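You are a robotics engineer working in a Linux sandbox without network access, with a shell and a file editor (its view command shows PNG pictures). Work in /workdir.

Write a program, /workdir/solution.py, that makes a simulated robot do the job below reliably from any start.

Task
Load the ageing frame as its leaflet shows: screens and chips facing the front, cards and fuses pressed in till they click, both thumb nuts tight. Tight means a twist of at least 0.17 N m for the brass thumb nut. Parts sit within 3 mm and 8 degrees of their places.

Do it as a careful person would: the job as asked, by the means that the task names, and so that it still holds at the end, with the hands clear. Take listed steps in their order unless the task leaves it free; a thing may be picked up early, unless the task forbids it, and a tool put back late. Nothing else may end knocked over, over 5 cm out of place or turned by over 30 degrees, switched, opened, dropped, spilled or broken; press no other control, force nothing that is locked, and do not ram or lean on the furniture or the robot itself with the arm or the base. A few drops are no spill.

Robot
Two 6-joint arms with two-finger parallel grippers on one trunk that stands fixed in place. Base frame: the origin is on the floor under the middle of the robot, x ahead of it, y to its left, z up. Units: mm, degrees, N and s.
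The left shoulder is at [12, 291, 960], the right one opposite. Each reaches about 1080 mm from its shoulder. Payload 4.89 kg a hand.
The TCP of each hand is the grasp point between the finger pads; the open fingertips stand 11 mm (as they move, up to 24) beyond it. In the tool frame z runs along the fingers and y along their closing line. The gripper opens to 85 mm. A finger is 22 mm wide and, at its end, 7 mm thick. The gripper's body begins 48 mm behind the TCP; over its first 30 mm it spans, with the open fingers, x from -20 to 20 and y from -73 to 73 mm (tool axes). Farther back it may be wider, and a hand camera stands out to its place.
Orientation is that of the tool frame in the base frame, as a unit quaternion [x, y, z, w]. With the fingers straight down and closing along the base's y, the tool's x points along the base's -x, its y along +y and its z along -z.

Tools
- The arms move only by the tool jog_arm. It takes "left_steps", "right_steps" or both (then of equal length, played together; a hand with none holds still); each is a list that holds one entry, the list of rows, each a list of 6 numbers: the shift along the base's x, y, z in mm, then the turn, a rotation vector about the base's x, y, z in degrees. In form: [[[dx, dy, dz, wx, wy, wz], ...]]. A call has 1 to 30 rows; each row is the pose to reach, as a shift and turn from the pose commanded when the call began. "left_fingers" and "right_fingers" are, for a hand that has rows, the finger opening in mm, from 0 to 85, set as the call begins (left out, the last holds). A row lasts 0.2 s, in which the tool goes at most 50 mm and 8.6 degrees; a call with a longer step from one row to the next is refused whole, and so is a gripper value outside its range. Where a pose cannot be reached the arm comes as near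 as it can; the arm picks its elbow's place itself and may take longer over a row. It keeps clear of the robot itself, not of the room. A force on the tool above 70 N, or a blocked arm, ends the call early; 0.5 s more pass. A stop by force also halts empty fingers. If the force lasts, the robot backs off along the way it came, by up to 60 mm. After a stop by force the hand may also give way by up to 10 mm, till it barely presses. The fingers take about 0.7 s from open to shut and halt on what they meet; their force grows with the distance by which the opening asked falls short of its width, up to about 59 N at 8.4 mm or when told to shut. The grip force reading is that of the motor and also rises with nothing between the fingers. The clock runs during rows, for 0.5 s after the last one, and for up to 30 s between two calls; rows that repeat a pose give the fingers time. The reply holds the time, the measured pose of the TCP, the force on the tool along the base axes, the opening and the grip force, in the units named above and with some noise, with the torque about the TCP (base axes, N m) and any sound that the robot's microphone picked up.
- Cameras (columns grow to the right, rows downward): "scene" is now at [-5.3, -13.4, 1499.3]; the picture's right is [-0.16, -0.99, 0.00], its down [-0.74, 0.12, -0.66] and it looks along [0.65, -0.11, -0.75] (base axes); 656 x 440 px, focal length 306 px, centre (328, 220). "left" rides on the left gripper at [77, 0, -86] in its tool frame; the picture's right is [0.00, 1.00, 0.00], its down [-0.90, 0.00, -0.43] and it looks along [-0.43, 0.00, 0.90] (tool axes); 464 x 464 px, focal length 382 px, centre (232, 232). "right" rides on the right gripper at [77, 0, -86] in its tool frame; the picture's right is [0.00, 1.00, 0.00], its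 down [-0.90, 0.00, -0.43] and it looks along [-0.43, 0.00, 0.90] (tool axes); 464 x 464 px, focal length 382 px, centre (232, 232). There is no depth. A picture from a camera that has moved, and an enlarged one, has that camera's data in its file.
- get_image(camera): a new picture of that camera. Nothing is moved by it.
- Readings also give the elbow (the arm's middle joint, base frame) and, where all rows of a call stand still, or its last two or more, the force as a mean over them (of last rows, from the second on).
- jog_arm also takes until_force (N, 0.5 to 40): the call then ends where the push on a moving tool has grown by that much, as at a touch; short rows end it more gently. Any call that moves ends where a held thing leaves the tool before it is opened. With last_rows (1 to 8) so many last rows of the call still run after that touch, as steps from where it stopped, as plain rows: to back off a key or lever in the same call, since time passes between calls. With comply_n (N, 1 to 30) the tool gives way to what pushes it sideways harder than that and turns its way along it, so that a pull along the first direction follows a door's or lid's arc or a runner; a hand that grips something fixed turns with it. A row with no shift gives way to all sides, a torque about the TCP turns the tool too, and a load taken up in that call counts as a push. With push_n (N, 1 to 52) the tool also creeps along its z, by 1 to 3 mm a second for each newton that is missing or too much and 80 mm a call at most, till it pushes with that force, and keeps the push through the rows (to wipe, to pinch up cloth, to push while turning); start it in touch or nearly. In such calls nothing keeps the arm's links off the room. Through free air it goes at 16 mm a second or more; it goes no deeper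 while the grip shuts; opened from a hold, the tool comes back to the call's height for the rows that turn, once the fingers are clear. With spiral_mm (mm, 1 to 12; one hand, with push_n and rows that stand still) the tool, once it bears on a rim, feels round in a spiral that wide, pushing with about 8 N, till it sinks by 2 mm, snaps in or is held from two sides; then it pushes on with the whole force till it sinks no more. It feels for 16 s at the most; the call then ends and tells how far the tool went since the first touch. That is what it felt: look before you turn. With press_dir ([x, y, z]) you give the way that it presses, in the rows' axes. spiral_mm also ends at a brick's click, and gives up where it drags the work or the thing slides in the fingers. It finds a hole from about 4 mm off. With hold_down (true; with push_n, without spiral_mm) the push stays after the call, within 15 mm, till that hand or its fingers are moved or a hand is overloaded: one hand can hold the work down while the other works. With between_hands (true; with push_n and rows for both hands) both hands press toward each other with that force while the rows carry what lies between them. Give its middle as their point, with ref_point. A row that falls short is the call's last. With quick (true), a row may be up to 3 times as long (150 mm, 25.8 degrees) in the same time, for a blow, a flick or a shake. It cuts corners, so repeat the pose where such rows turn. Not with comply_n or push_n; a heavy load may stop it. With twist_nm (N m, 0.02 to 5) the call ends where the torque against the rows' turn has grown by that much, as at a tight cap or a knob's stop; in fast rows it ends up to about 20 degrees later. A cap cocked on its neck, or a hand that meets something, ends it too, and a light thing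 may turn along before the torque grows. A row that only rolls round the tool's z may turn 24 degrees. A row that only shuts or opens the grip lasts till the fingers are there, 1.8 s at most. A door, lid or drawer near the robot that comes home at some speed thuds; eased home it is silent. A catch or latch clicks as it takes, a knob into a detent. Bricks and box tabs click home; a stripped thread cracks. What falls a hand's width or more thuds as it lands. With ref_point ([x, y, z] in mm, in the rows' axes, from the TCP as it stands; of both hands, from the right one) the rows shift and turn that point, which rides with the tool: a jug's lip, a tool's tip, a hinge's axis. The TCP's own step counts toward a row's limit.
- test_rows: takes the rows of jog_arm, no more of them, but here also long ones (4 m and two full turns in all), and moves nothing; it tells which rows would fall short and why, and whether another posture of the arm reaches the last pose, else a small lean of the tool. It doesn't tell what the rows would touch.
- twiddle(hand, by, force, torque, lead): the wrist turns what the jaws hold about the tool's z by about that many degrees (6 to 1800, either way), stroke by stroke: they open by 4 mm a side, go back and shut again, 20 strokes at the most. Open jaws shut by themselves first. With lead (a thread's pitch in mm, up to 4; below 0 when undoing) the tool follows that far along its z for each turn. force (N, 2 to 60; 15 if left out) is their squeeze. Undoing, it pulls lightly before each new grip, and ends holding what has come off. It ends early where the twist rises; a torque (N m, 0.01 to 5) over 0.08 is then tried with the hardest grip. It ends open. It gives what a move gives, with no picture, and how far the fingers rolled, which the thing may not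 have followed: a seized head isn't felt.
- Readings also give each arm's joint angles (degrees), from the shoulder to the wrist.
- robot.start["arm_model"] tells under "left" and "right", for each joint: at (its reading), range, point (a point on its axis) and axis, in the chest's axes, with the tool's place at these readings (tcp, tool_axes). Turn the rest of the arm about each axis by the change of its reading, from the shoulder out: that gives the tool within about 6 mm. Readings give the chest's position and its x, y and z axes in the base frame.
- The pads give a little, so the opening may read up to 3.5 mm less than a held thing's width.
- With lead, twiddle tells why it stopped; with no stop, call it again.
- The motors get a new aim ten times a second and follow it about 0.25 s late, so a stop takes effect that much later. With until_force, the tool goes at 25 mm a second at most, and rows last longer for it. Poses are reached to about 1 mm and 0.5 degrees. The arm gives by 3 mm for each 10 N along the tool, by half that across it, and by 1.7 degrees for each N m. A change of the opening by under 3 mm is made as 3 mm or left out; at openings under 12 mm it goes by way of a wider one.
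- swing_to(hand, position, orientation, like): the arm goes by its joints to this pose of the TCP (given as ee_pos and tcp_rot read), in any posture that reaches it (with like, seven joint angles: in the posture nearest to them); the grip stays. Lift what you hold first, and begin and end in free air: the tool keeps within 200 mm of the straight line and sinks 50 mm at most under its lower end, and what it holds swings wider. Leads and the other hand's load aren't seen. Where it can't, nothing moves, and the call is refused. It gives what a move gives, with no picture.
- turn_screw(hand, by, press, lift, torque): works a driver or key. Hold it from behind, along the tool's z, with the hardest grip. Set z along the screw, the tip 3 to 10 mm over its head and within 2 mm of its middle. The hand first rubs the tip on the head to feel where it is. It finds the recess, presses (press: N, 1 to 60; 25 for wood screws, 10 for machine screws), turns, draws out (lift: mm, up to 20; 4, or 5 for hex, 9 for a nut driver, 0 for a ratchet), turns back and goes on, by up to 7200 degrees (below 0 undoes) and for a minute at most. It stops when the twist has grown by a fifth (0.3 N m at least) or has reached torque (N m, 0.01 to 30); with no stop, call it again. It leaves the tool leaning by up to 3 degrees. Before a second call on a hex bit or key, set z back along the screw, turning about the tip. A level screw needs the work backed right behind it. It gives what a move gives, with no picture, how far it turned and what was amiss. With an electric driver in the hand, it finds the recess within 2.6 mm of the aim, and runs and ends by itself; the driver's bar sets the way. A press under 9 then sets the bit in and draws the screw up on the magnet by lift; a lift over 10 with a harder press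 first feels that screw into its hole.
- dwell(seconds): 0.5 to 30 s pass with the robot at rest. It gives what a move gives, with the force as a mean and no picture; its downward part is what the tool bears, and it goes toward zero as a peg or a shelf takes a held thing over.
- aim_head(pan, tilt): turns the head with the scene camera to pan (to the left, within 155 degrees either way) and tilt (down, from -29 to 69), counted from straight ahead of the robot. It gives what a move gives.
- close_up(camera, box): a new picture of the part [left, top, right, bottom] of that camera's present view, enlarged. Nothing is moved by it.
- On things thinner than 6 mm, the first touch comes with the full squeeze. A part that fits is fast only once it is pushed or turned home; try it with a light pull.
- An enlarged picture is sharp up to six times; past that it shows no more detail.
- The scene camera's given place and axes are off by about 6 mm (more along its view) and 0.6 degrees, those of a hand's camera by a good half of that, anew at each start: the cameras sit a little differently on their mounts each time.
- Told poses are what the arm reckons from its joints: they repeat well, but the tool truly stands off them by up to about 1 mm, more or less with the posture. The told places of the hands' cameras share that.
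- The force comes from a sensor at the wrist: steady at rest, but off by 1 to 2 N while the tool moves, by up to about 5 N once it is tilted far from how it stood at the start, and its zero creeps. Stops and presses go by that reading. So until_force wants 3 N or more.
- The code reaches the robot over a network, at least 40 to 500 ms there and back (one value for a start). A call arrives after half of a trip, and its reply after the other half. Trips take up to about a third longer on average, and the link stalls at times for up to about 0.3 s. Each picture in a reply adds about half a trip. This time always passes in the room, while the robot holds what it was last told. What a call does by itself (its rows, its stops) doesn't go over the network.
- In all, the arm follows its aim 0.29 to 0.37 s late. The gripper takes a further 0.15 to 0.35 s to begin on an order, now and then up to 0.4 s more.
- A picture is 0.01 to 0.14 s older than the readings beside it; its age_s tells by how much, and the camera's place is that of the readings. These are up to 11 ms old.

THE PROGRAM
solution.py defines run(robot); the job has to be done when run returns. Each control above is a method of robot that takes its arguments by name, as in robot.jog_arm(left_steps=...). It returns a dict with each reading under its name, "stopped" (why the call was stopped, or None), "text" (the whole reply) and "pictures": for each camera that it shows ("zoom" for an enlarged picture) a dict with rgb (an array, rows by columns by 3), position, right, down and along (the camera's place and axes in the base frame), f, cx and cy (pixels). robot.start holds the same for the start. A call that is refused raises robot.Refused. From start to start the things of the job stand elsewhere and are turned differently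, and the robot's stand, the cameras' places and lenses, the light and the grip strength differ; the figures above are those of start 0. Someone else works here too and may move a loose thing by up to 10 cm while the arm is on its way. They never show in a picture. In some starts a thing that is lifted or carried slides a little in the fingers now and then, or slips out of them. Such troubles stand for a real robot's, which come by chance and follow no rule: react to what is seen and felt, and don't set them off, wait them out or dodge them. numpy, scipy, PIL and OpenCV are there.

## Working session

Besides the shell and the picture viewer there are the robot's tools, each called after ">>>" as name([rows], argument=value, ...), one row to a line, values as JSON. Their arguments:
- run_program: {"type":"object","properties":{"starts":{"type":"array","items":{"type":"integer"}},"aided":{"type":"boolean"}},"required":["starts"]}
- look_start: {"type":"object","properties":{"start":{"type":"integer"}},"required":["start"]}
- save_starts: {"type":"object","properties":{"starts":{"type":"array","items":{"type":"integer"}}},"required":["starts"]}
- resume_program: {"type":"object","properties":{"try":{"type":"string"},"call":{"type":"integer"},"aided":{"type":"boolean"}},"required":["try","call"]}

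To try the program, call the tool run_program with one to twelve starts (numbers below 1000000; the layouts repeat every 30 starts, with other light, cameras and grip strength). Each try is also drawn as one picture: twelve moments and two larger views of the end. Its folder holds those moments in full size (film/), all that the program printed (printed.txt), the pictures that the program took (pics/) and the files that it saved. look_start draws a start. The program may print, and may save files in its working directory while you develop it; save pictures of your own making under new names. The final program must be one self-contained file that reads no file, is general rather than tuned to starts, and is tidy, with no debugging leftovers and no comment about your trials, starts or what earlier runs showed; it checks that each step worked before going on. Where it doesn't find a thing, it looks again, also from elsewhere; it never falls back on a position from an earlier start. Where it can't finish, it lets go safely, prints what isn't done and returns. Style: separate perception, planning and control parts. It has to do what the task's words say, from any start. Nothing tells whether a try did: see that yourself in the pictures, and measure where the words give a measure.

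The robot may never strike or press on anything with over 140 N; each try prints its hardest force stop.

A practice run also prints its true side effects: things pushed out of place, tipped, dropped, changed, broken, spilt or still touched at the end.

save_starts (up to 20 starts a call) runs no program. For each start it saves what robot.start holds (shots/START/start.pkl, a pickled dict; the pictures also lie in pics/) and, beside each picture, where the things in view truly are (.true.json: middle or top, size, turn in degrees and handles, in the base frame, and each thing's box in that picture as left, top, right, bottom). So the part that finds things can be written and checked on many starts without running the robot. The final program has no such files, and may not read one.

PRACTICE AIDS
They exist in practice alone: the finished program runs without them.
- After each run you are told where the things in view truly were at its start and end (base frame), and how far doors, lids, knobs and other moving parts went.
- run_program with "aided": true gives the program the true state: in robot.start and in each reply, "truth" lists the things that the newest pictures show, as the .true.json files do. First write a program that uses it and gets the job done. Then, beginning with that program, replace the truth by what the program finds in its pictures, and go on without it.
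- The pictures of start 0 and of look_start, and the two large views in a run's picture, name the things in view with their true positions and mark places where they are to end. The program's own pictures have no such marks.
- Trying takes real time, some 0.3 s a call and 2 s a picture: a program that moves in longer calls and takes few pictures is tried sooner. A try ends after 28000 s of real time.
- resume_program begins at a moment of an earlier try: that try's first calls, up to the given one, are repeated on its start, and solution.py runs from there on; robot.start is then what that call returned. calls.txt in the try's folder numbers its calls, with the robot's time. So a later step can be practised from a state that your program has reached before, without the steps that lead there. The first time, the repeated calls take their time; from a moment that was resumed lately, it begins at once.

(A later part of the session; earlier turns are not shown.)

```bash
cd /workdir && cat src/30_outline.py src/40_finding.py
```

```text
# ======================================================================================================
# Perception
# ======================================================================================================

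HUES = {"red": (0.0, 11.0), "brown": (21.0, 9.5), "brass": (41.0, 9.0),
        "green": (134.0, 30.0), "blue": (-138.0, 22.0), "purple": (-85.0, 26.0)}
EDGE_STEP = 0.15


def white_balanced(rgb):
    """Scales the colour channels so that the greyish parts of the picture are grey."""
    pixels = rgb[::4, ::4].reshape(-1, 3)
    level, gain = pixels.mean(1), np.ones(3, np.float32)
    for limit in (0.25, 0.12):
        greyish = (np.ptp(pixels * gain, axis=1) < limit * (level + 10)) & (level > 40) & (level < 235)
        if greyish.sum() > 100:
            gain = pixels[greyish].mean() / pixels[greyish].mean(0)
    return rgb * gain


def cue_image(rgb, name):
    """Picture that is high on things of one colour, or on light or dark things."""
    if name in ("light", "dark"):
        return np.log(rgb.mean(2) + 10) * (1 if name == "light" else -1)
    red, green, blue = np.moveaxis(rgb, 2, 0)
    a, b = red - (green + blue) / 2, 0.866 * (green - blue)
    hue, width = HUES[name]
    strength = np.clip((np.hypot(a, b) / (rgb.max(2) + 8) - 0.08) / 0.27, 0, 1)
    return strength * np.exp(-(wrapped(np.degrees(np.arctan2(b, a)) - hue) / width) ** 4)


def stitched(pictures):
    """One picture from enlarged parts of a camera's view; the first is the top left, the last the bottom right."""
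    first, last = pictures[0], pictures[-1]
    size = np.round(np.add(np.shape(last["rgb"])[1::-1], (first["cx"] - last["cx"], first["cy"] - last["cy"])))
    rgb = np.zeros((int(size[1]), int(size[0]), 3), np.uint8)
    for part in pictures:
        grow = first["f"] / part["f"]
        onto = np.array([[grow, 0, first["cx"] - 0.5 - grow * (part["cx"] - 0.5)],
                         [0, grow, first["cy"] - 0.5 - grow * (part["cy"] - 0.5)]])
        left, top = np.maximum(np.round(onto[:, 2]), 0).astype(int)
        rgb[top:, left:] = cv2.warpAffine(np.asarray(part["rgb"], np.uint8), onto, rgb.shape[1::-1],
                                          borderMode=cv2.BORDER_REPLICATE)[top:, left:]
    return dict(first, rgb=rgb)


class View:
    """A picture with its camera: x to the picture's right, y down, z along the line of sight.

    mount and bias correct the camera's told place, in its own axes and in the base's; blind holds boxes
    round the robot, which may be in the way.
    """

    def __init__(self, picture, mount=None, blind=(), bias=None):
        self.rgb = white_balanced(cv2.GaussianBlur(np.asarray(picture["rgb"], np.float32), (0, 0), 0.8))
        axes = np.column_stack([picture[name] for name in ("right", "down", "along")])
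        self.told = np.eye(4)
        self.told[:3, :3] = Rotation.from_matrix(axes).as_matrix()
        self.told[:3, 3] = picture["position"]
        if bias is not None:
            self.told = bias @ self.told
        self.pose = self.told if mount is None else self.told @ mount
        self.f = float(picture["f"])
        self.centre = np.array([picture["cx"], picture["cy"]], float)
        self.size = np.array(self.rgb.shape[1::-1])
        self.blind = list(blind)
        self.cues = {}

    @property
    def eye(self):
        return self.pose[:3, 3]

    def project(self, points, pose=None):
        """Pixel coordinates, with the middle of the first pixel at (0, 0)."""
        pose = self.pose if pose is None else pose
        local = (np.asarray(points, float) - pose[:3, 3]) @ pose[:3, :3]
        return self.centre - 0.5 + self.f * local[..., :2] / np.maximum(local[..., 2:], 1.0)

    def on_plane(self, pixels, height):
        """Where the rays of these pixels meet a level plane."""
        slopes = (np.asarray(pixels, float) + 0.5 - self.centre) / self.f
        rays = np.concatenate([slopes, np.ones(slopes.shape[:-1] + (1,))], -1) @ self.pose[:3, :3].T
        return self.eye + rays * (height - self.eye[2]) / np.minimum(rays[..., 2:], -1e-3)

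    def scale_at(self, point):
        """Pixels per mm at a point."""
        return self.f / max(float((point - self.eye) @ self.pose[:3, 2]), 1.0)

    def shows(self, pixels, margin=2.0):
        return np.all((pixels > margin) & (pixels < self.size - 1 - margin), -1)

    def sees(self, points, hiding=()):
        """Which points lie in the picture with nothing in front of them."""
        return (self.shows(self.project(points), 4.0) & ~blocked(self.eye, points, self.blind, 1.0)
                & ~blocked(self.eye, points, hiding))

    def blind_spots(self, height):
        """Mask of the pixels where the robot hides a level plane."""
        if "blind" not in self.cues:
            columns, rows = np.meshgrid(*(np.arange(2, size, 4) for size in self.size))
            points = self.on_plane(np.column_stack([columns.ravel(), rows.ravel()]), height)
            mask = blocked(self.eye, points, self.blind, 1.0).reshape(rows.shape).astype(np.uint8)
            self.cues["blind"] = cv2.resize(mask, tuple(self.size), interpolation=cv2.INTER_NEAREST) > 0
        return self.cues["blind"]

    def cue(self, name):
        if name not in self.cues:
            self.cues[name] = cue_image(self.rgb, name).astype(np.float32)
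        return self.cues[name]

    def hull(self, solid):
        """Corners of a convex solid's outline, as indices and as pixels."""
        pixels = self.project(solid)
        order = cv2.convexHull(pixels.astype(np.float32), returnPoints=False).ravel()
        return order, pixels[order]

    def silhouette(self, solids):
        mask = np.zeros(self.rgb.shape[:2], np.uint8)
        for solid in solids:
            corners = np.clip(self.hull(solid)[1], -4000, 4000)
            cv2.fillConvexPoly(mask, np.round(corners * 16).astype(np.int32), 1, shift=4)
        return mask > 0


def sample(image, pixels):
    return ndimage.map_coordinates(image, [pixels[..., 1], pixels[..., 0]], order=1, mode="nearest")


def outward_normals(corners):
    sides = np.roll(corners, -1, 0) - corners
    normals = np.column_stack([sides[:, 1], -sides[:, 0]])
    return normals / np.maximum(np.linalg.norm(normals, axis=1, keepdims=True), 1e-9)


def within(corners, pixels, margin):
    normals = outward_normals(corners)
    return np.all(pixels @ normals.T - np.sum(corners * normals, 1) < margin, 1)


def outline_samples(view, solids, spacing=4.0):
    """Points on the joint outline of convex solids, and the outline's normal at each in the picture."""
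    hulls = [view.hull(solid) for solid in solids]
    points, directions = [np.zeros((0, 3))], [np.zeros((0, 2))]
    for k, (order, corners) in enumerate(hulls):
        following, normals = np.roll(np.arange(len(order)), -1), outward_normals(corners)
        spans = np.linalg.norm(corners[following] - corners, axis=1)
        if cv2.contourArea(corners.astype(np.float32)) < spans.sum():
            continue
        counts = np.clip(np.round(spans / spacing), 1, 60).astype(int) * (spans > 1.0)
        side = np.repeat(np.arange(len(order)), counts)
        share = np.concatenate([(np.arange(n) + 0.5) / max(n, 1) for n in counts])[:, None]
        along = (1 - share) * solids[k][order[side]] + share * solids[k][order[following[side]]]
        outside = view.project(along) + 1.5 * normals[side]
        keep = np.ones(len(side), bool)
        for j, (_, other) in enumerate(hulls):
            if j != k:
                keep &= ~within(other, outside, 0.5)
        points.append(along[keep])
        directions.append(normals[side][keep])
    return np.concatenate(points), np.concatenate(directions)


def steepest_fall(profiles, offsets, weights):
    """Offset and size of the steepest fall in each profile; the offsets lie half a pixel apart."""
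    fall = profiles[:, :-4] - profiles[:, 4:]
    best = np.argmax(fall[:, 1:-1] * weights[3:-3], 1) + 1
    rows = np.arange(len(best))
    before, peak, after = fall[rows, best - 1], fall[rows, best], fall[rows, best + 1]
    fraction = np.clip(0.5 * (before - after) / np.minimum(before - 2 * peak + after, -1e-6), -1, 1)
    return offsets[2:-2][best] + 0.5 * fraction, peak


def find_edges(view, cue, pixels, normals, reach):
    """Looks along each normal for the place where the cue falls. Gives its offset and whether it is clear."""
    across = normals[:, None, ::-1] * (1, -1)

    def profiles(image, middles, offsets):
        lines = middles[:, None] + offsets[None, :, None] * normals[:, None]
        return sum(sample(image, lines + k * across) for k in (-1.2, 0.0, 1.2)) / 3

    offsets = np.arange(-reach - 2.0, reach + 2.01, 0.5)
    rough, fall = steepest_fall(profiles(view.cue(cue), pixels, offsets), offsets,
                                np.exp(-0.5 * (offsets / (reach + 1.0)) ** 2))
    offsets = np.arange(-3.5, 3.51, 0.5)
    colours = np.stack([profiles(view.rgb[..., c], pixels + rough[:, None] * normals, offsets)
                        for c in range(3)], -1)
    contrast = colours[:, :4].mean(1) - colours[:, -4:].mean(1)
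    fine, _ = steepest_fall(np.einsum("nkc,nc->nk", colours, contrast), offsets, np.ones(len(offsets)))
    return rough + fine, fall > EDGE_STEP


class Fit:
    """Result of an outline fit: its values and pose, the share of the outline that was found, and how much was."""

    def __init__(self, values, pose, support=0.0, count=0):
        self.values, self.pose, self.support, self.count = values, pose, support, count


def fit_outline(views, model, pose_at, spread, reaches, hiding=(), camera=None, start=None):
    """Moves a model till its outline lies on the edges in the pictures.

    model(eye) gives the convex solids to look for, by cue, from an eye in the model's own frame.
    pose_at(values) gives its pose, and camera(values, view) that of a camera which depends on the values too.
    spread is how far each value may lie from 0; reaches are the search ranges in mm, one for each round.
    """
    spread = np.asarray(spread, float)
    values, fit = np.zeros(len(spread)) if start is None else start, None
    for reach in reaches:
        pose, marks, sought = pose_at(values), [], 0
        for view in views:
            if camera:
                view.pose = camera(values, view)
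            for cue, solids in model(carry(inverse(pose), view.eye)).items():
                points, normals = outline_samples(view, carried(pose, solids))
                seen = view.sees(points, hiding)
                if not seen.any():
                    continue
                points, normals = points[seen], normals[seen]
                pixels, scale = view.project(points), view.scale_at(points.mean(0))
                offsets, clear = find_edges(view, cue, pixels, normals, max(reach * scale, 2.0))
                targets = np.sum(pixels * normals, 1) + offsets
                marks.append((view, carry(inverse(pose), points[clear]), normals[clear], targets[clear], scale))
                sought += len(points)
        if sum(len(mark[1]) for mark in marks) < 10:
            return Fit(values, pose, 0.0, sought)

        def misses(trial):
            moved = pose_at(trial)
            return np.concatenate([
                (np.sum(view.project(carry(moved, own), camera(trial, view) if camera else None) * normals, 1)
                 - targets) / scale for view, own, normals, targets, scale in marks])

        tolerance = max(0.25 * reach, 0.2)
        miss = misses(values)
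        slopes = np.column_stack([(misses(values + 0.01 * unit) - miss) / 0.01 for unit in np.eye(len(values))])
        for _ in range(4):
            weights = 1 / (1 + (miss / tolerance) ** 2) / (4 * tolerance) ** 2
            values = values - np.linalg.solve(slopes.T @ (slopes * weights[:, None]) + np.diag(spread ** -2.0),
                                              slopes.T @ (weights * miss) + values / spread ** 2)
            miss = misses(values)
        fit = Fit(values, pose_at(values), float(np.sum(np.abs(miss) < 0.7)) / sought, sought)
        fit.misfit = float(np.mean(np.minimum(np.abs(miss), 0.5)))  #dev
    if camera:
        for view in views:
            view.pose = camera(values, view)
    return fit
def from_above(views, points):
    """Brightness at a grid of points on a plane, as the mean over the views that show each."""
    total, weight = np.zeros(points.shape[:2]), np.full(points.shape[:2], 1e-3)
    for view in views:
        pixels = view.project(points).astype(np.float32)
        open_sight = (~view.blind_spots(points[0, 0, 2])).astype(np.float32)
        seen = cv2.remap(open_sight, pixels, None, cv2.INTER_LINEAR)
        total += seen * cv2.remap(view.cue("light") - np.median(view.cue("light")), pixels, None, cv2.INTER_LINEAR)
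        weight += seen
    return (total / weight).astype(np.float32)


def find_frame(views, centre, radius, yaws, cell):
    """Rough pose of the frame: matches its white top and black sockets in the view from above."""
    def cells(half):
        return np.arange(-half, half + 0.1, cell)

    xs, ys = np.meshgrid(cells(FRAME_HALF[0] + 12), cells(FRAME_HALF[1] + 12))
    template = np.where((abs(xs) < FRAME_HALF[0]) & (abs(ys) < FRAME_HALF[1]), 0.0, -0.7)
    for socket in SOCKETS:
        low, high = socket.min(0), socket.max(0)
        template[(xs > low[0]) & (xs < high[0]) & (ys > low[1]) & (ys < high[1])] = -1.5
    template = cv2.GaussianBlur(template.astype(np.float32), (0, 0), 1.0)
    xs, ys = np.meshgrid(cells(FRAME_HALF[0] + 12 + radius), cells(FRAME_HALF[1] + 12 + radius))
    grid = np.stack([xs, ys, np.full(xs.shape, 3.0)], -1)
    best_score, best_pose = -1.0, None
    for yaw in yaws:
        pose = placed(centre, yaw)
        matches = cv2.matchTemplate(from_above(views, carry(pose, grid)), template, cv2.TM_CCOEFF_NORMED)
        _, score, _, (column, row) = cv2.minMaxLoc(matches)
        if score > best_score:
            best_score, best_pose = score, pose @ shift(column * cell - radius, row * cell - radius)
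    return best_pose, best_score


def calibrate_on_frame(views, frame, frame_spread, mount_spread, hiding, mount_shift=(0, 0, 0)):
    """Fits the frame's pose, and the error of a camera's told place, to the sockets' outlines."""
    fit = fit_outline(views, lambda eye: {"dark": SOCKETS}, lambda values: frame @ placed(values[:3], values[3]),
                      np.r_[frame_spread, np.repeat(mount_spread, 3)], (7, 5, 4, 3, 2, 1, 1), hiding,
                      lambda values, view: view.told @ nudge(values[4:]), np.r_[np.zeros(4), mount_shift, np.zeros(3)])
    return fit, nudge(fit.values[4:])


def fuse_rack_candidates(view, bench, cell=2.0):
    """Rough poses of what looks like the fuses' rack, a narrow white plate square to the frame; the likeliest first."""
    low, high = bench.AREA.min(0), bench.AREA.max(0)
    xs, ys = np.meshgrid(np.arange(low[0], high[0], cell), np.arange(low[1], 150, cell))
    above = from_above([view], carry(bench.ground, np.stack([xs, ys, np.full(xs.shape, RACK_FLOOR)], -1)))
    half_x, half_y = FUSE_RACK[0].max(0)[:2]

    def at(image, offset):
        return ndimage.shift(image, -offset[1::-1] / cell, order=1, mode="nearest")

    def step(outward, distance, span):
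        fall = np.clip(at(above, -3 * outward) - at(above, 3 * outward), -0.25, 0.25)
        window = np.where(outward[:2] == 0, int(span / cell) | 1, 1)
        return at(cv2.blur(fall, tuple(window.tolist())), outward * distance)

    scores = (np.minimum(step(X, half_x, 2 * half_y), step(-X, half_x, 2 * half_y))
              + 0.25 * (step(Y, half_y, 2 * half_x) + step(-Y, half_y, 2 * half_x)))
    scores[(abs(xs) < FRAME_HALF[0] + half_x) & (abs(ys) < FRAME_HALF[1] + half_y)] = 0
    peaks = np.argwhere((scores == ndimage.maximum_filter(scores, int(50 / cell))) & (scores > 0.08))
    found = []
    for peak in map(tuple, peaks):
        fit = refine_fuse_rack([view], bench.ground @ shift(xs[peak], ys[peak]), bench.obstacles())
        purple = sample(view.cue("purple"), view.project(carry(fit.pose, box(range(-40, 41, 2), range(-90, 91, 2), [8]))))
        found.append((scores[peak] + 0.3 * fit.support + min(5 * purple.mean(), 0.1), fit.pose))
        log('rack candidate', bench.local(fit.pose[:3, 3]), scores[peak], fit.support, purple.mean())  #dev
    return [pose for _, pose in sorted(found, key=lambda each: -each[0])[:4]]


def refine_fuse_rack(views, rack, hiding):
    return fit_outline(views, lambda eye: {"light": FUSE_RACK}, lambda values: rack @ placed((*values[:2], 0), values[2]),
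                       (3, 3, 0.3), (4, 3, 2, 1), hiding)


def find_leaflet(view, bench):
    """Pose of the leaflet that stands behind the frame, by the step in brightness along its lower edges."""
    half, lean = LEAFLET_WIDTH / 2, turn(X * -LEAFLET_LEAN)
    edges = [(np.linspace((-half, 0, 0), (half, 0, 0), 30), Z)]
    edges += [(np.linspace((side * half, 0, 5), (side * half, 0, 70), 8), -side * X) for side in (-1, 1)]
    offsets = box(np.arange(-150, 150, 4.0), np.arange(130, 330, 3.0), [0]) @ bench.ground[:3, :3].T
    best_score, best_pose = 0.0, None
    for yaw in np.arange(-9, 9.1, 1.5):
        pose, score = bench.ground @ turn(Z * yaw), 0.0
        for points, inward in edges:
            inside, outside = (sample(view.cue("light"), view.project(offsets[:, None] + carry(pose @ lean, each)))
                               for each in (points + 3.5 * inward, points - 3.5 * inward))
            score = score + np.clip(inside - outside, -0.3, 0.3).mean(1) * (1.0 if inward is Z else 0.4)
        if score.max() > best_score:
            best_score, best_pose = score.max(), shift(*offsets[score.argmax()]) @ pose
    log('leaflet', bench.local(best_pose[:3, 3]), yaw_of(best_pose), best_score)  #dev
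    return best_pose if best_score > 0.2 else None


def stands_in_holder(kind, pose):
    return (kind in HOLDERS or kind is FUSE) and tilt_of(pose) < 30


def match_part(view, kind, evidence, anchor, stances, bench):
    """Best place for a part round a pixel. evidence is 1 on its colour, -1 off it and 0 where hidden."""
    best_score, best_pose = -1.0, None
    for stance in stances:
        rise = carry(stance, kind.middle)[2]
        spot = view.on_plane(anchor, bench.height + rise)
        if not stands_in_holder(kind, stance):
            spot = view.on_plane(anchor, bench.support(spot) + rise)
        pose = shift(*(spot - carry(stance, kind.middle))) @ stance
        outlines = [view.hull(solid)[1] for solid in carried(pose, kind.coloured)]
        low, high = np.concatenate(outlines).min(0), np.concatenate(outlines).max(0)
        coarse = max(1, int(length(high - low) / 70))
        border = max(2, int(2.5 * view.scale_at(spot) / coarse))
        corner = np.floor(low / coarse).astype(int) - border
        body = np.zeros(np.ceil(high / coarse).astype(int)[::-1] + border + 1 - corner[::-1], np.uint8)
        for k, outline in enumerate(outlines):
            cv2.fillConvexPoly(body, np.round(((outline + 0.5) / coarse - 0.5 - corner) * 16).astype(np.int32), 1,
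                               shift=4)
            if k < len(kind.badge):
                badge = body.copy()
        ring = cv2.dilate(body, np.ones((2 * border + 1,) * 2, np.uint8)) - body
        template = (badge / max(badge.sum(), 1) - 0.4 * ring / max(ring.sum(), 1)).astype(np.float32)
        slack = int(0.6 * max(body.shape))
        to_window = np.array([[1 / coarse, 0, 0.5 / coarse - 0.5 - corner[0] + slack],
                              [0, 1 / coarse, 0.5 / coarse - 0.5 - corner[1] + slack]])
        window = cv2.warpAffine(evidence, to_window, (body.shape[1] + 2 * slack, body.shape[0] + 2 * slack))
        _, score, _, peak = cv2.minMaxLoc(cv2.matchTemplate(window, template, cv2.TM_CCORR))
        if score / 1.4 > best_score:
            found = view.on_plane(anchor + (np.array(peak) - slack) * coarse, spot[2])
            best_score, best_pose = score / 1.4, shift(*(found - spot)) @ pose
    return best_pose, best_score


def find_parts(view, kind, bench, known):
    """Rough poses of the parts of one kind that a picture shows besides the known solids, with their scores."""
    hidden = view.blind_spots(bench.height) | ndimage.binary_dilation(view.silhouette(known), iterations=2)
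    colour = (view.cue(kind.cue) > 0.5) & ~hidden
    evidence = np.where(hidden, 0, np.where(colour, 1, -1)).astype(np.float32)
    sides = np.sort(np.ptp(np.concatenate(kind.badge), axis=0))
    face = sides[2] * sides[1]
    labels = ndimage.label(colour)[0]
    blobs = [np.argwhere(labels[window] == k + 1)[:, ::-1] + (window[1].start, window[0].start)
             for k, window in enumerate(ndimage.find_objects(labels))]
    found = []
    for pixels in sorted(blobs, key=len, reverse=True)[:40]:
        for _ in range(kind.count):
            pixels = pixels[evidence[pixels[:, 1], pixels[:, 0]] > 0]
            if len(pixels) < 10:
                break
            anchor = pixels[np.argmin(np.linalg.norm(pixels - pixels.mean(0), axis=1))].astype(float)
            spot = view.on_plane(anchor, bench.height + kind.middle[2])
            area = len(pixels) / view.scale_at(spot) ** 2
            if not 0.15 * face < area < 16 * face or not bench.is_work_area(view, spot):
                break
            pose, score = match_part(view, kind, evidence, anchor, bench.stances(kind, spot), bench)
            if score < 0.5:
                break
            found.append((pose, score))
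            evidence[cv2.dilate(view.silhouette(carried(pose, kind.coloured)).astype(np.uint8), np.ones((3, 3))) > 0] = 0
    return found


def refine_part(views, kind, pose, pivot, spread, hiding=(), reaches=(5, 3, 2, 1, 1), start=None):
    """Fits a part's exact pose. spread is the doubt about its shift and turn along the pivot's axes."""
    in_pivot = inverse(pivot) @ pose
    return fit_outline(views, kind.model, lambda values: pivot @ nudge(values) @ in_pivot, spread, reaches,
                       list(hiding) + (carried(pose, kind.plain) if kind in (CRADLE, FUSE) else []), start=start)


def brightness(view, points):
    seen = view.sees(points)
    return float(np.median(sample(view.cue("light"), view.project(points[seen])))) if seen.any() else np.nan


def facing(view, kind, pose):
    """How well a picture shows what tells a part's ends apart: a cradle's dark post, a fuse's two blades."""
    levels = [brightness(view, carry(pose, filling(solid))) for solid in kind.plain]
    if kind is CRADLE:
        return -levels[0]
    between = brightness(view, carry(pose, filling(block(0, 0, 2, 0.8, (0, 6)))))
    beyond = [brightness(view, carry(pose @ shift(z=-8), filling(solid))) for solid in kind.plain]
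    return min(abs(level - between) + abs(level - other) for level, other in zip(levels, beyond))


def resting_pose(views, kind, rough, hiding):
    """Exact pose of a part that rests somewhere, with its ends told apart. Two views also give its slant."""
    upright = tilt_of(rough) < 45
    spread = (5, 5, 0.2, 0.2, 0.2, 6) if upright else (5, 5, 0.5, 3, 3, 8)
    if kind in (PATTERN_CARD, DRIVER_CARD, DISPLAY) and upright:
        spread = (5, 5, 0.2, 2.5, 0.5, 1.5)
    if len(views) > 1:
        spread = (5, 5, 3, 10, 10, 8)
    options = [rough]
    if kind is CRADLE:
        options.append(rough @ turn(Z * 180))
    if kind is FUSE and not upright:
        options.append(rough @ shift(*kind.middle) @ turn(Y * 180) @ shift(*-kind.middle))
    pivot = placed(carry(rough, kind.middle), yaw_of(rough))
    fits = [refine_part(views, kind, option, pivot, spread, hiding) for option in options]
    if len(fits) > 1:
        lead = np.nansum([facing(view, kind, fits[1].pose) - facing(view, kind, fits[0].pose) for view in views])
        log('facing', kind.name, lead, fits[0].support, fits[1].support)  #dev
        if lead + fits[1].support - fits[0].support > 0:
            return fits[1]
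    return fits[0]


def held_pose(views, kind, tool, held, width, hiding):
    """Pose of a part between the pads: about where it was taken, unless it shows to have slid in their plane."""
    pivot, pose = tool @ shift(z=tip_reach(width) - 5), tool @ held
    best = refine_part(views, kind, pose, pivot, (0.3, 0.3, 0.3, 0.4, 0.6, 0.4), hiding, (1.5, 1, 1))
    log('  as taken', best.values, best.support, best.count)  #dev
    for x, z, swing in itertools.product((0, 6, -6), (0, 6, -4), (0, 12, -12)):
        fit = refine_part(views, kind, pose, pivot, (3, 0.7, 3, 0.7, 5, 0.7), hiding,
                          start=np.array([x, 0, z, 0, swing, 0.0]))
        if fit.support > best.support + 0.1:
            best = fit
        if best.support > 0.65:
            break
    return best


def frame_as_seen(view, frame, hiding):
    """The frame's pose by the sockets in one picture, which cancels that camera's errors."""
    pivot = placed(view.on_plane(view.size / 2, frame[2, 3]), yaw_of(frame))
    in_pivot = inverse(pivot) @ frame
    return fit_outline([view], lambda eye: {"dark": SOCKETS},
                       lambda values: pivot @ placed((*values[:2], 0), values[2]) @ in_pivot, (1, 1, 0.2), (2, 1, 1), hiding)
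```

```bash
cd /workdir && cat src/45_bench.py src/50_kinematics.py src/52_grips.py src/55_routes.py
```

```text
class Thing:
    """One part, where it was last seen. views are close pictures of it there; failed lists grips that went wrong."""

    def __init__(self, kind, pose, score=1.0):
        self.kind, self.pose, self.score = kind, pose, score
        self.fitted = False
        self.studied = False
        self.views = []
        self.failed = []

    @property
    def middle(self):
        return carry(self.pose, self.kind.middle)

    @property
    def lies(self):
        return tilt_of(self.pose) > 30

    def solids(self):
        return carried(self.pose, self.kind.bulk)


def surroundings(thing, margin):
    """Points that span a part with a margin round it."""
    points = np.concatenate(thing.solids())
    return np.concatenate([points + margin * step for step in (X, -X, Y, -Y)])


class Bench:
    """What is known of the bench: the frame, the racks, the leaflet and the parts.

    AREA is where parts are looked for, round the frame. The hands stay high over the bench to its right,
    which belongs to another kit, and over the whole of its back as long as the leaflet's place isn't known.
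    """

    AREA = np.array([(-430, -240, 0), (320, -240, 0), (320, 440, 0), (-430, 440, 0)], float)
    NEIGHBOUR = [box((325, 900), (-260, 440), (0, 170)), box((280, 900), (190, 440), (0, 300))]
    BACK = [box((-260, 280), (180, 440), (0, 300))]

    def __init__(self, frame):
        self.frame = frame
        self.things, self.holders = [], []
        self.fuse_rack = self.leaflet = None
        self.last_loss = frame[:3, 3]
        self.surveyed = False

    @property
    def ground(self):
        """The frame's pose, let down onto the bench."""
        return self.frame @ shift(z=-FRAME_HEIGHT)

    @property
    def height(self):
        return self.frame[2, 3] - FRAME_HEIGHT

    def local(self, point):
        return carry(inverse(self.frame), point)

    def racks(self):
        solids = [solid for kind, pose in self.holders for solid in carried(pose, HOLDERS[kind])]
        return solids + ([] if self.fuse_rack is None else carried(self.fuse_rack, FUSE_RACK))

    def obstacles(self, but=(), unknown=False):
        """Boxes round everything but these things; with unknown, also round the places to stay out of."""
        solids = carried(self.frame, [block(0, 0, 3000, 3000, (-FRAME_HEIGHT - 40, -FRAME_HEIGHT)), FRAME_BODY]
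                         + SOCKETS + STUDS + PEGS) + self.racks()
        if self.leaflet is not None:
            solids += carried(self.leaflet, LEAFLET)
        if unknown:
            solids += carried(self.ground, self.NEIGHBOUR + (self.BACK if self.leaflet is None else []))
        return solids + [solid for thing in self.things if thing not in but for solid in thing.solids()]

    def support(self, point):
        """Height of the bench, the frame or the rack's plate under a point."""
        plates = [carry(pose, HOLDERS[kind][0]) for kind, pose in self.holders] + [carry(self.frame, FRAME_BODY)]
        if self.fuse_rack is not None:
            plates.append(carry(self.fuse_rack, FUSE_RACK[0]))
        middles, axes, halves = box_frames(plates)
        under = np.all(np.abs(np.einsum("nkc,nc->nk", axes, point - middles))[:, :2] < halves[:, :2], 1)
        return float(np.max((middles + halves)[under, 2], initial=self.height))

    def is_work_area(self, view, point):
        """Whether a point lies on the kit's part of the bench, and isn't seen as a picture on the leaflet."""
        place = self.local(point)[:2]
        hiding = carried(self.ground, self.BACK) if self.leaflet is None else carried(self.leaflet, LEAFLET[:1])
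        return (np.all((place > self.AREA[0, :2]) & (place < self.AREA[2, :2]))
                and not blocked(view.eye, point[None], hiding)[0])

    def stances(self, kind, point):
        """Ways in which a part may rest near a point, as poses over the surface that bears it."""
        square = turn(Z * yaw_of(self.frame))
        if kind in HOLDERS:
            return [square @ shift(z=RACK_FLOOR)]
        if kind is NUT:
            return [np.eye(4)]
        step = {BAR: 2.0, CRADLE: 6.0, FUSE: 12.0}[kind]
        spins = [square @ turn(Z * yaw) for yaw in np.arange(0, kind.period, step)]
        if kind is not FUSE:
            return spins
        lying = [spin @ shift(z=2.6) @ turn(X * 90.0) for spin in spins]
        at_holder = self.fuse_rack is None or any(
            length((carry(self.fuse_rack, (0, y, 0)) - point)[:2]) < 12 for y in FUSE_HOLDERS)
        return lying + ([square @ shift(z=RACK_FLOOR + 0.7)] if at_holder else [])

    def settled(self, kind, pose):
        """A lying part's pose, laid flat on what bears it if it is that near to it."""
        middle, normal = carry(pose, kind.middle), pose[:3, 1] * np.sign(pose[2, 1])
        height = self.support(middle) + np.ptp(kind.bulk[0][:, 1]) / 2
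        if kind is not FUSE or normal[2] < np.cos(np.radians(8)) or abs(middle[2] - height) > 1.5:
            return pose
        return shift(*middle[:2], height) @ turn(np.degrees(np.cross(normal, Z))) @ shift(*-middle) @ pose

    def loose(self, kind):
        return [thing for thing in self.things if thing.kind is kind and not thing.fitted]

    def missing(self):
        return [kind for kind in KINDS if sum(thing.kind is kind for thing in self.things) < kind.count]

    def lose(self, thing):
        self.things.remove(thing)
        self.last_loss, self.surveyed = thing.middle, False

    def agreement(self, view, thing):
        """What share of a part is in sight, and on what share of that its colour shows."""
        points = carry(thing.pose, thing.kind.spots)
        seen = view.sees(points, self.obstacles([thing]))
        if thing.kind is DISPLAY and abs(carry(inverse(thing.pose), view.eye)[1]) < 0.12 * length(view.eye - points[0]):
            seen[:] = False
        shown = sample(view.cue(thing.kind.cue), view.project(points[seen])) > 0.4
        return float(seen.mean()), float(shown.sum() / max(len(shown), 1))

    def update(self, view, kinds=KINDS):
        """Takes in what a picture shows of the loose parts: drops those that are gone, and adds new ones."""
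        for kind in kinds:
            for thing in self.loose(kind):
                in_sight, shown = self.agreement(view, thing)
                if in_sight > 0.3 and shown < 0.4:
                    log('gone', kind.name, self.local(thing.middle), in_sight, shown)  #dev
                    self.lose(thing)
            missing = kind.count - sum(thing.kind is kind for thing in self.things)
            if missing <= 0:
                continue
            known = [solid for thing in self.things if thing.kind.cue == kind.cue
                     for solid in carried(thing.pose, thing.kind.coloured)]
            found = []
            for rough, score in find_parts(view, kind, self, known):
                fit = resting_pose([view], kind, rough, self.obstacles())
                found.append(Thing(kind, self.settled(kind, fit.pose) if fit.support > 0.3 else rough, score + fit.support))
                log('found', kind.name, self.local(found[-1].middle), yaw_of(fit.pose), tilt_of(fit.pose), 'score', score, fit.support)  #dev
            self.things += [thing for thing in sorted(found, key=lambda each: -each.score) if thing.score > 1.1][:missing]
        for thing in self.things:
            if not any(length(pose[:3, 3] - thing.pose[:3, 3]) < 15 for _, pose in self.holders):
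                self.note_holder(thing)

    def note_holder(self, thing):
        """Notes the piece of rack that a card or a display stands in."""
        if thing.kind in HOLDERS and not thing.lies and thing.pose[2, 3] < self.height + 2 * RACK_FLOOR:
            pose = placed(thing.pose[:3, 3], yaw_of(self.frame))
            self.holders = [each for each in self.holders if length(each[1][:3, 3] - pose[:3, 3]) > 15]
            self.holders.append((thing.kind, pose))
# ======================================================================================================
# Planning
# ======================================================================================================

class Chain:
    """An arm's kinematics, from the model that the robot gives at its start."""

    ELBOW_RESERVE, END_RESERVE = 9.0, 7.0

    def __init__(self, start, side):
        model = start["arm_model"][side]
        chest = np.eye(4)
        chest[:3, :3], chest[:3, 3] = np.array(start["chest axes"]).T, start["chest position"]
        self.used = [k for k, (low, high) in enumerate(model["range"]) if high > low]
        self.home = np.array(model["at"])[self.used]
        self.limits = np.array(model["range"])[self.used]
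        self.points = carry(chest, np.array(model["point"])[self.used])
        self.axes = np.array(model["axis"])[self.used] @ chest[:3, :3].T
        self.axes /= np.linalg.norm(self.axes, axis=1, keepdims=True)
        self.crosses = [np.cross(np.eye(3), axis) for axis in self.axes]
        tool = shift(*model["tcp"])
        tool[:3, :3] = Rotation.from_matrix(np.array(model["tool_axes"]).T).as_matrix()
        self.tool = chest @ tool

    def forward(self, joints):
        """The tool's pose, and each joint's point and axis."""
        pose, link, points, axes = np.eye(4), np.eye(4), [], []
        for point, axis, cross, angle in zip(self.points, self.axes, self.crosses, np.radians(joints - self.home)):
            points.append(pose[:3, :3] @ point + pose[:3, 3])
            axes.append(pose[:3, :3] @ axis)
            link[:3, :3] = np.eye(3) + np.sin(angle) * cross + (1 - np.cos(angle)) * cross @ cross
            link[:3, 3] = point - link[:3, :3] @ point
            pose = pose @ link
        return pose @ self.tool, np.array(points), np.array(axes)

    def solids(self, joints):
        """Boxes round the arm's links from the shoulder to the wrist."""
        _, points, axes = self.forward(joints)
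        elbow = points[2] + axes[2] * ((points[1] - points[2]) @ axes[2])
        return [strut(points[1], elbow, 62), strut(points[2], points[3], 48),
                strut(points[3], points[4], 48), strut(points[4], points[5], 46)]

    def bearing(self, point):
        return float(np.degrees(np.arctan2(*(point - self.points[0])[1::-1])))

    def solve(self, target, relaxed=False):
        """Joint angles for a pose in the arm's usual posture, or None if it isn't comfortably in reach."""
        reserve = 0.3 if relaxed else 1.0
        wrist = carry(target, (0, 0, -242))
        if length(wrist - self.points[0]) > 960:
            return None
        joints = self.home.copy()
        joints[0] += self.axes[0, 2] * (self.bearing(wrist) - self.bearing(self.tool[:3, 3]))
        relative = inverse(self.forward(joints)[0]) @ target
        roll = np.degrees(np.arctan2(relative[1, 0] - relative[0, 1], relative[0, 0] + relative[1, 1]))
        joints[5] += roll * np.sign(self.axes[5] @ self.tool[:3, 2])
        for _ in range(30):
            pose, points, axes = self.forward(joints)
            miss = step_between(pose, target) * (1, 1, 1, 4, 4, 4)
            if length(miss) < 0.3:
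                joints[5] = wrapped(joints[5])
                room = np.minimum(joints - self.limits[:, 0], self.limits[:, 1] - joints)
                usual = room[2] > reserve * self.ELBOW_RESERVE and abs(joints[4] - 90) < 80 - 10 * reserve
                return joints if usual and room.min() > reserve * self.END_RESERVE else None
            slopes = np.hstack([np.radians(np.cross(axes, pose[:3, 3] - points)), 4 * axes]).T
            change = np.linalg.solve(slopes.T @ slopes + 0.003 * np.eye(6), slopes.T @ miss)
            joints += change * min(1.0, 25 / np.abs(change).max())
            joints[2] = max(joints[2], 3.0)
        return None
class Grip:
    """A way to hold a part: pose is the tool's pose in the part's frame.

    The fingers close on point, along the part's y when spin is 0, and reach past it by bite. A lean
    above 0 raises the camera's side; aside moves the pads toward the camera. play is the room at each pad
    before the fingers close. With by_touch, the fingertips feel for the surface that the part lies on.
    """

    def __init__(self, point, spin, lean, bite, width, play=5.0, cost=0.0, aside=0.0, by_touch=False):
        self.pose = (shift(*point) @ turn(Z * spin) @ turn(Y * lean) @ FINGERS_DOWN
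                     @ shift(aside, 0, bite - tip_reach(width)))
        self.width, self.opening, self.cost, self.by_touch = width, width + 2 * play, cost, by_touch
        self.label = (tuple(point), spin, lean, play)  #dev


FACES, EDGES = (0, 180), (90, -90)
LEANS = (0, 10, -10, 20, -20, 28, -28, 35, -35, 42, -42)


def flat_grips(width, depth, height, leans, play, cost):
    """Grips by the edges of a part that lies on a face: the fingertips reach down to depth below its middle plane.

    At a lean of 90 the tool stands square on the face; otherwise a corner of each pad holds the part, at height.
    Below 45 the same grip can then hold the part upright.
    """
    grips = []
    for spin, lean in itertools.product(EDGES, leans):
        under = -depth * np.sign(spin) * np.sign(lean)
        aside = 0.0 if abs(lean) == 90 else -11.0 * np.sign(lean) * np.sign(90 - abs(lean))
        grips.append(Grip((0, under, height), spin, lean, 0, width, play, cost, aside, True))
    return grips


def card_grips(width):
    return ([Grip((0, 0, 39), spin, lean, 8, 8, 4.5) for spin in FACES for lean in LEANS]
            + [Grip((0, 0, 28), spin, lean, 9, width, 4, 3.0) for spin in EDGES for lean in LEANS])


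GRIPS = {
    PATTERN_CARD: card_grips(52.0),
    DRIVER_CARD: card_grips(34.0),
    FUSE: ([Grip((0, 0, 14), spin, lean, 4.5 - abs(lean) / 9, 5, 4) for spin in FACES for lean in LEANS[:5]]
           + [Grip((0, 0, 14), spin, lean, 4.5 - abs(lean) / 9, 19, 3, 1.0) for spin in EDGES for lean in LEANS[:7]]
           + flat_grips(19, 1.8, 14.5, (-35, -40), 3, 0.0)
           + flat_grips(19, 1.8, 13, (90, -90), 3, 0.0)
           + flat_grips(19, 1.8, 13, (-50, -60, 60, -75, 75, 105, -105, 120, -120, 135), 3, 0.5)
           + flat_grips(19, 0.8, 13, (90, -90, -60, 60, 120, -120), 2, 5.0)),
    BAR: [Grip((x, 0, 1), spin, 0, 0, 16, 5, abs(x) / 20) for spin in FACES for x in (0, 30, -30, 60, -60)],
    NUT: [Grip((0, 0, 4.5), spin, 0, 0, 23, 5) for spin in range(0, 360, 30)],
    CRADLE: ([Grip((x, 0, 9), spin, lean, 6.5 - abs(lean) / 6, 20, 4, abs(x) / 20)
              for spin in FACES for x in (0, -25) for lean in LEANS[:7]]
             + [Grip((40, -6.25, 42), spin, lean, 8, 7.5, 5, 5.0) for spin in FACES for lean in LEANS[:7]]),
    DISPLAY: [Grip((2, 0, 38), spin, lean, 8, 2.3, 5.5, spin / 60) for spin in FACES for lean in LEANS[:7]],
}


def hover_pose(tool, distance=55.0):
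    """Pose short of a grip, from which the hand's camera has the part in its middle."""
    return tool @ shift(z=-distance)


def viewpoint(chain, camera_seat, point, yaw, lean, distance):
    """Pose of a tool whose camera looks at a point from a distance. It leans toward the arm's shoulder."""
    outward = np.radians(chain.bearing(point))
    attitude = turn(np.array([np.sin(outward), -np.cos(outward), 0]) * lean) @ turn(Z * yaw) @ FINGERS_DOWN
    return shift(*point) @ attitude @ shift(*-carry(camera_seat, Z * distance))


def over(tool, height):
    """Pose from which the open fingers come down on a grip: above it, in the plane of the pads."""
    upward = Z - tool[:3, 1] * tool[2, 1]
    return shift(*upward * height / length(upward)) @ tool
def paced(poses, stride):
    """Rows along the straight stretches between poses, none longer than the stride or than the arm can turn."""
    steps = [step_between(start, end) for start, end in zip(poses, poses[1:])]
    ends = np.cumsum([0.0] + [max(length(step[:3]) / stride, length(step[3:]) / 8.0, 1e-6) for step in steps])
    rows = []
    for mark in np.linspace(0, ends[-1], int(np.ceil(ends[-1])) + 1)[1:]:
        k = min(int(np.searchsorted(ends, mark)), len(steps)) - 1
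        rows.append(stepped(poses[k], steps[k] * (mark - ends[k]) / (ends[k + 1] - ends[k])))
    return rows


def raised(pose, height):
    return shift(z=height) @ pose


def find_route(chain, start, end, carrying, obstacles, margin=15.0):
    """The way up, across and down from start to end, as low as the tool's boxes stay clear, or None."""
    def lifted(pose, level):
        rise = max(level - pose[2, 3], 0.0)
        inward = (chain.points[0] - pose[:3, 3]) * (1, 1, 0)
        for share in (0.0, 0.4, 1.0):
            via = shift(*(Z * rise + share * rise * inward / length(inward))) @ pose
            joints = chain.solve(via, relaxed=True)
            if joints is not None:
                return via, joints
        return None, None

    tightest = min(margin / 2, *(clearance(carried(pose, carrying), obstacles) - 1.0 for pose in (start, end)))
    levels = min(start[2, 3], end[2, 3]) + np.array([0, 12, 25, 38, 55, 80, 120, 170, 230, 300])
    for needed, level in itertools.product((margin, tightest), levels):
        (up, first), (over, last) = lifted(start, level), lifted(end, level)
        if up is None or over is None:
            continue
        count = int(max(length(up[:3, 3] - over[:3, 3]) / 15, np.abs(last - first).max() / 6)) + 1
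        joints = np.linspace(first, last, count + 1)
        across = [up] + [chain.forward(each)[0] for each in joints[1:-1]] + [over]
        if all(clearance(carried(pose, carrying) + chain.solids(each), obstacles) >= needed
               for pose, each in zip(across, joints)):
            return [start, up], across, [over, end]
    return None
```

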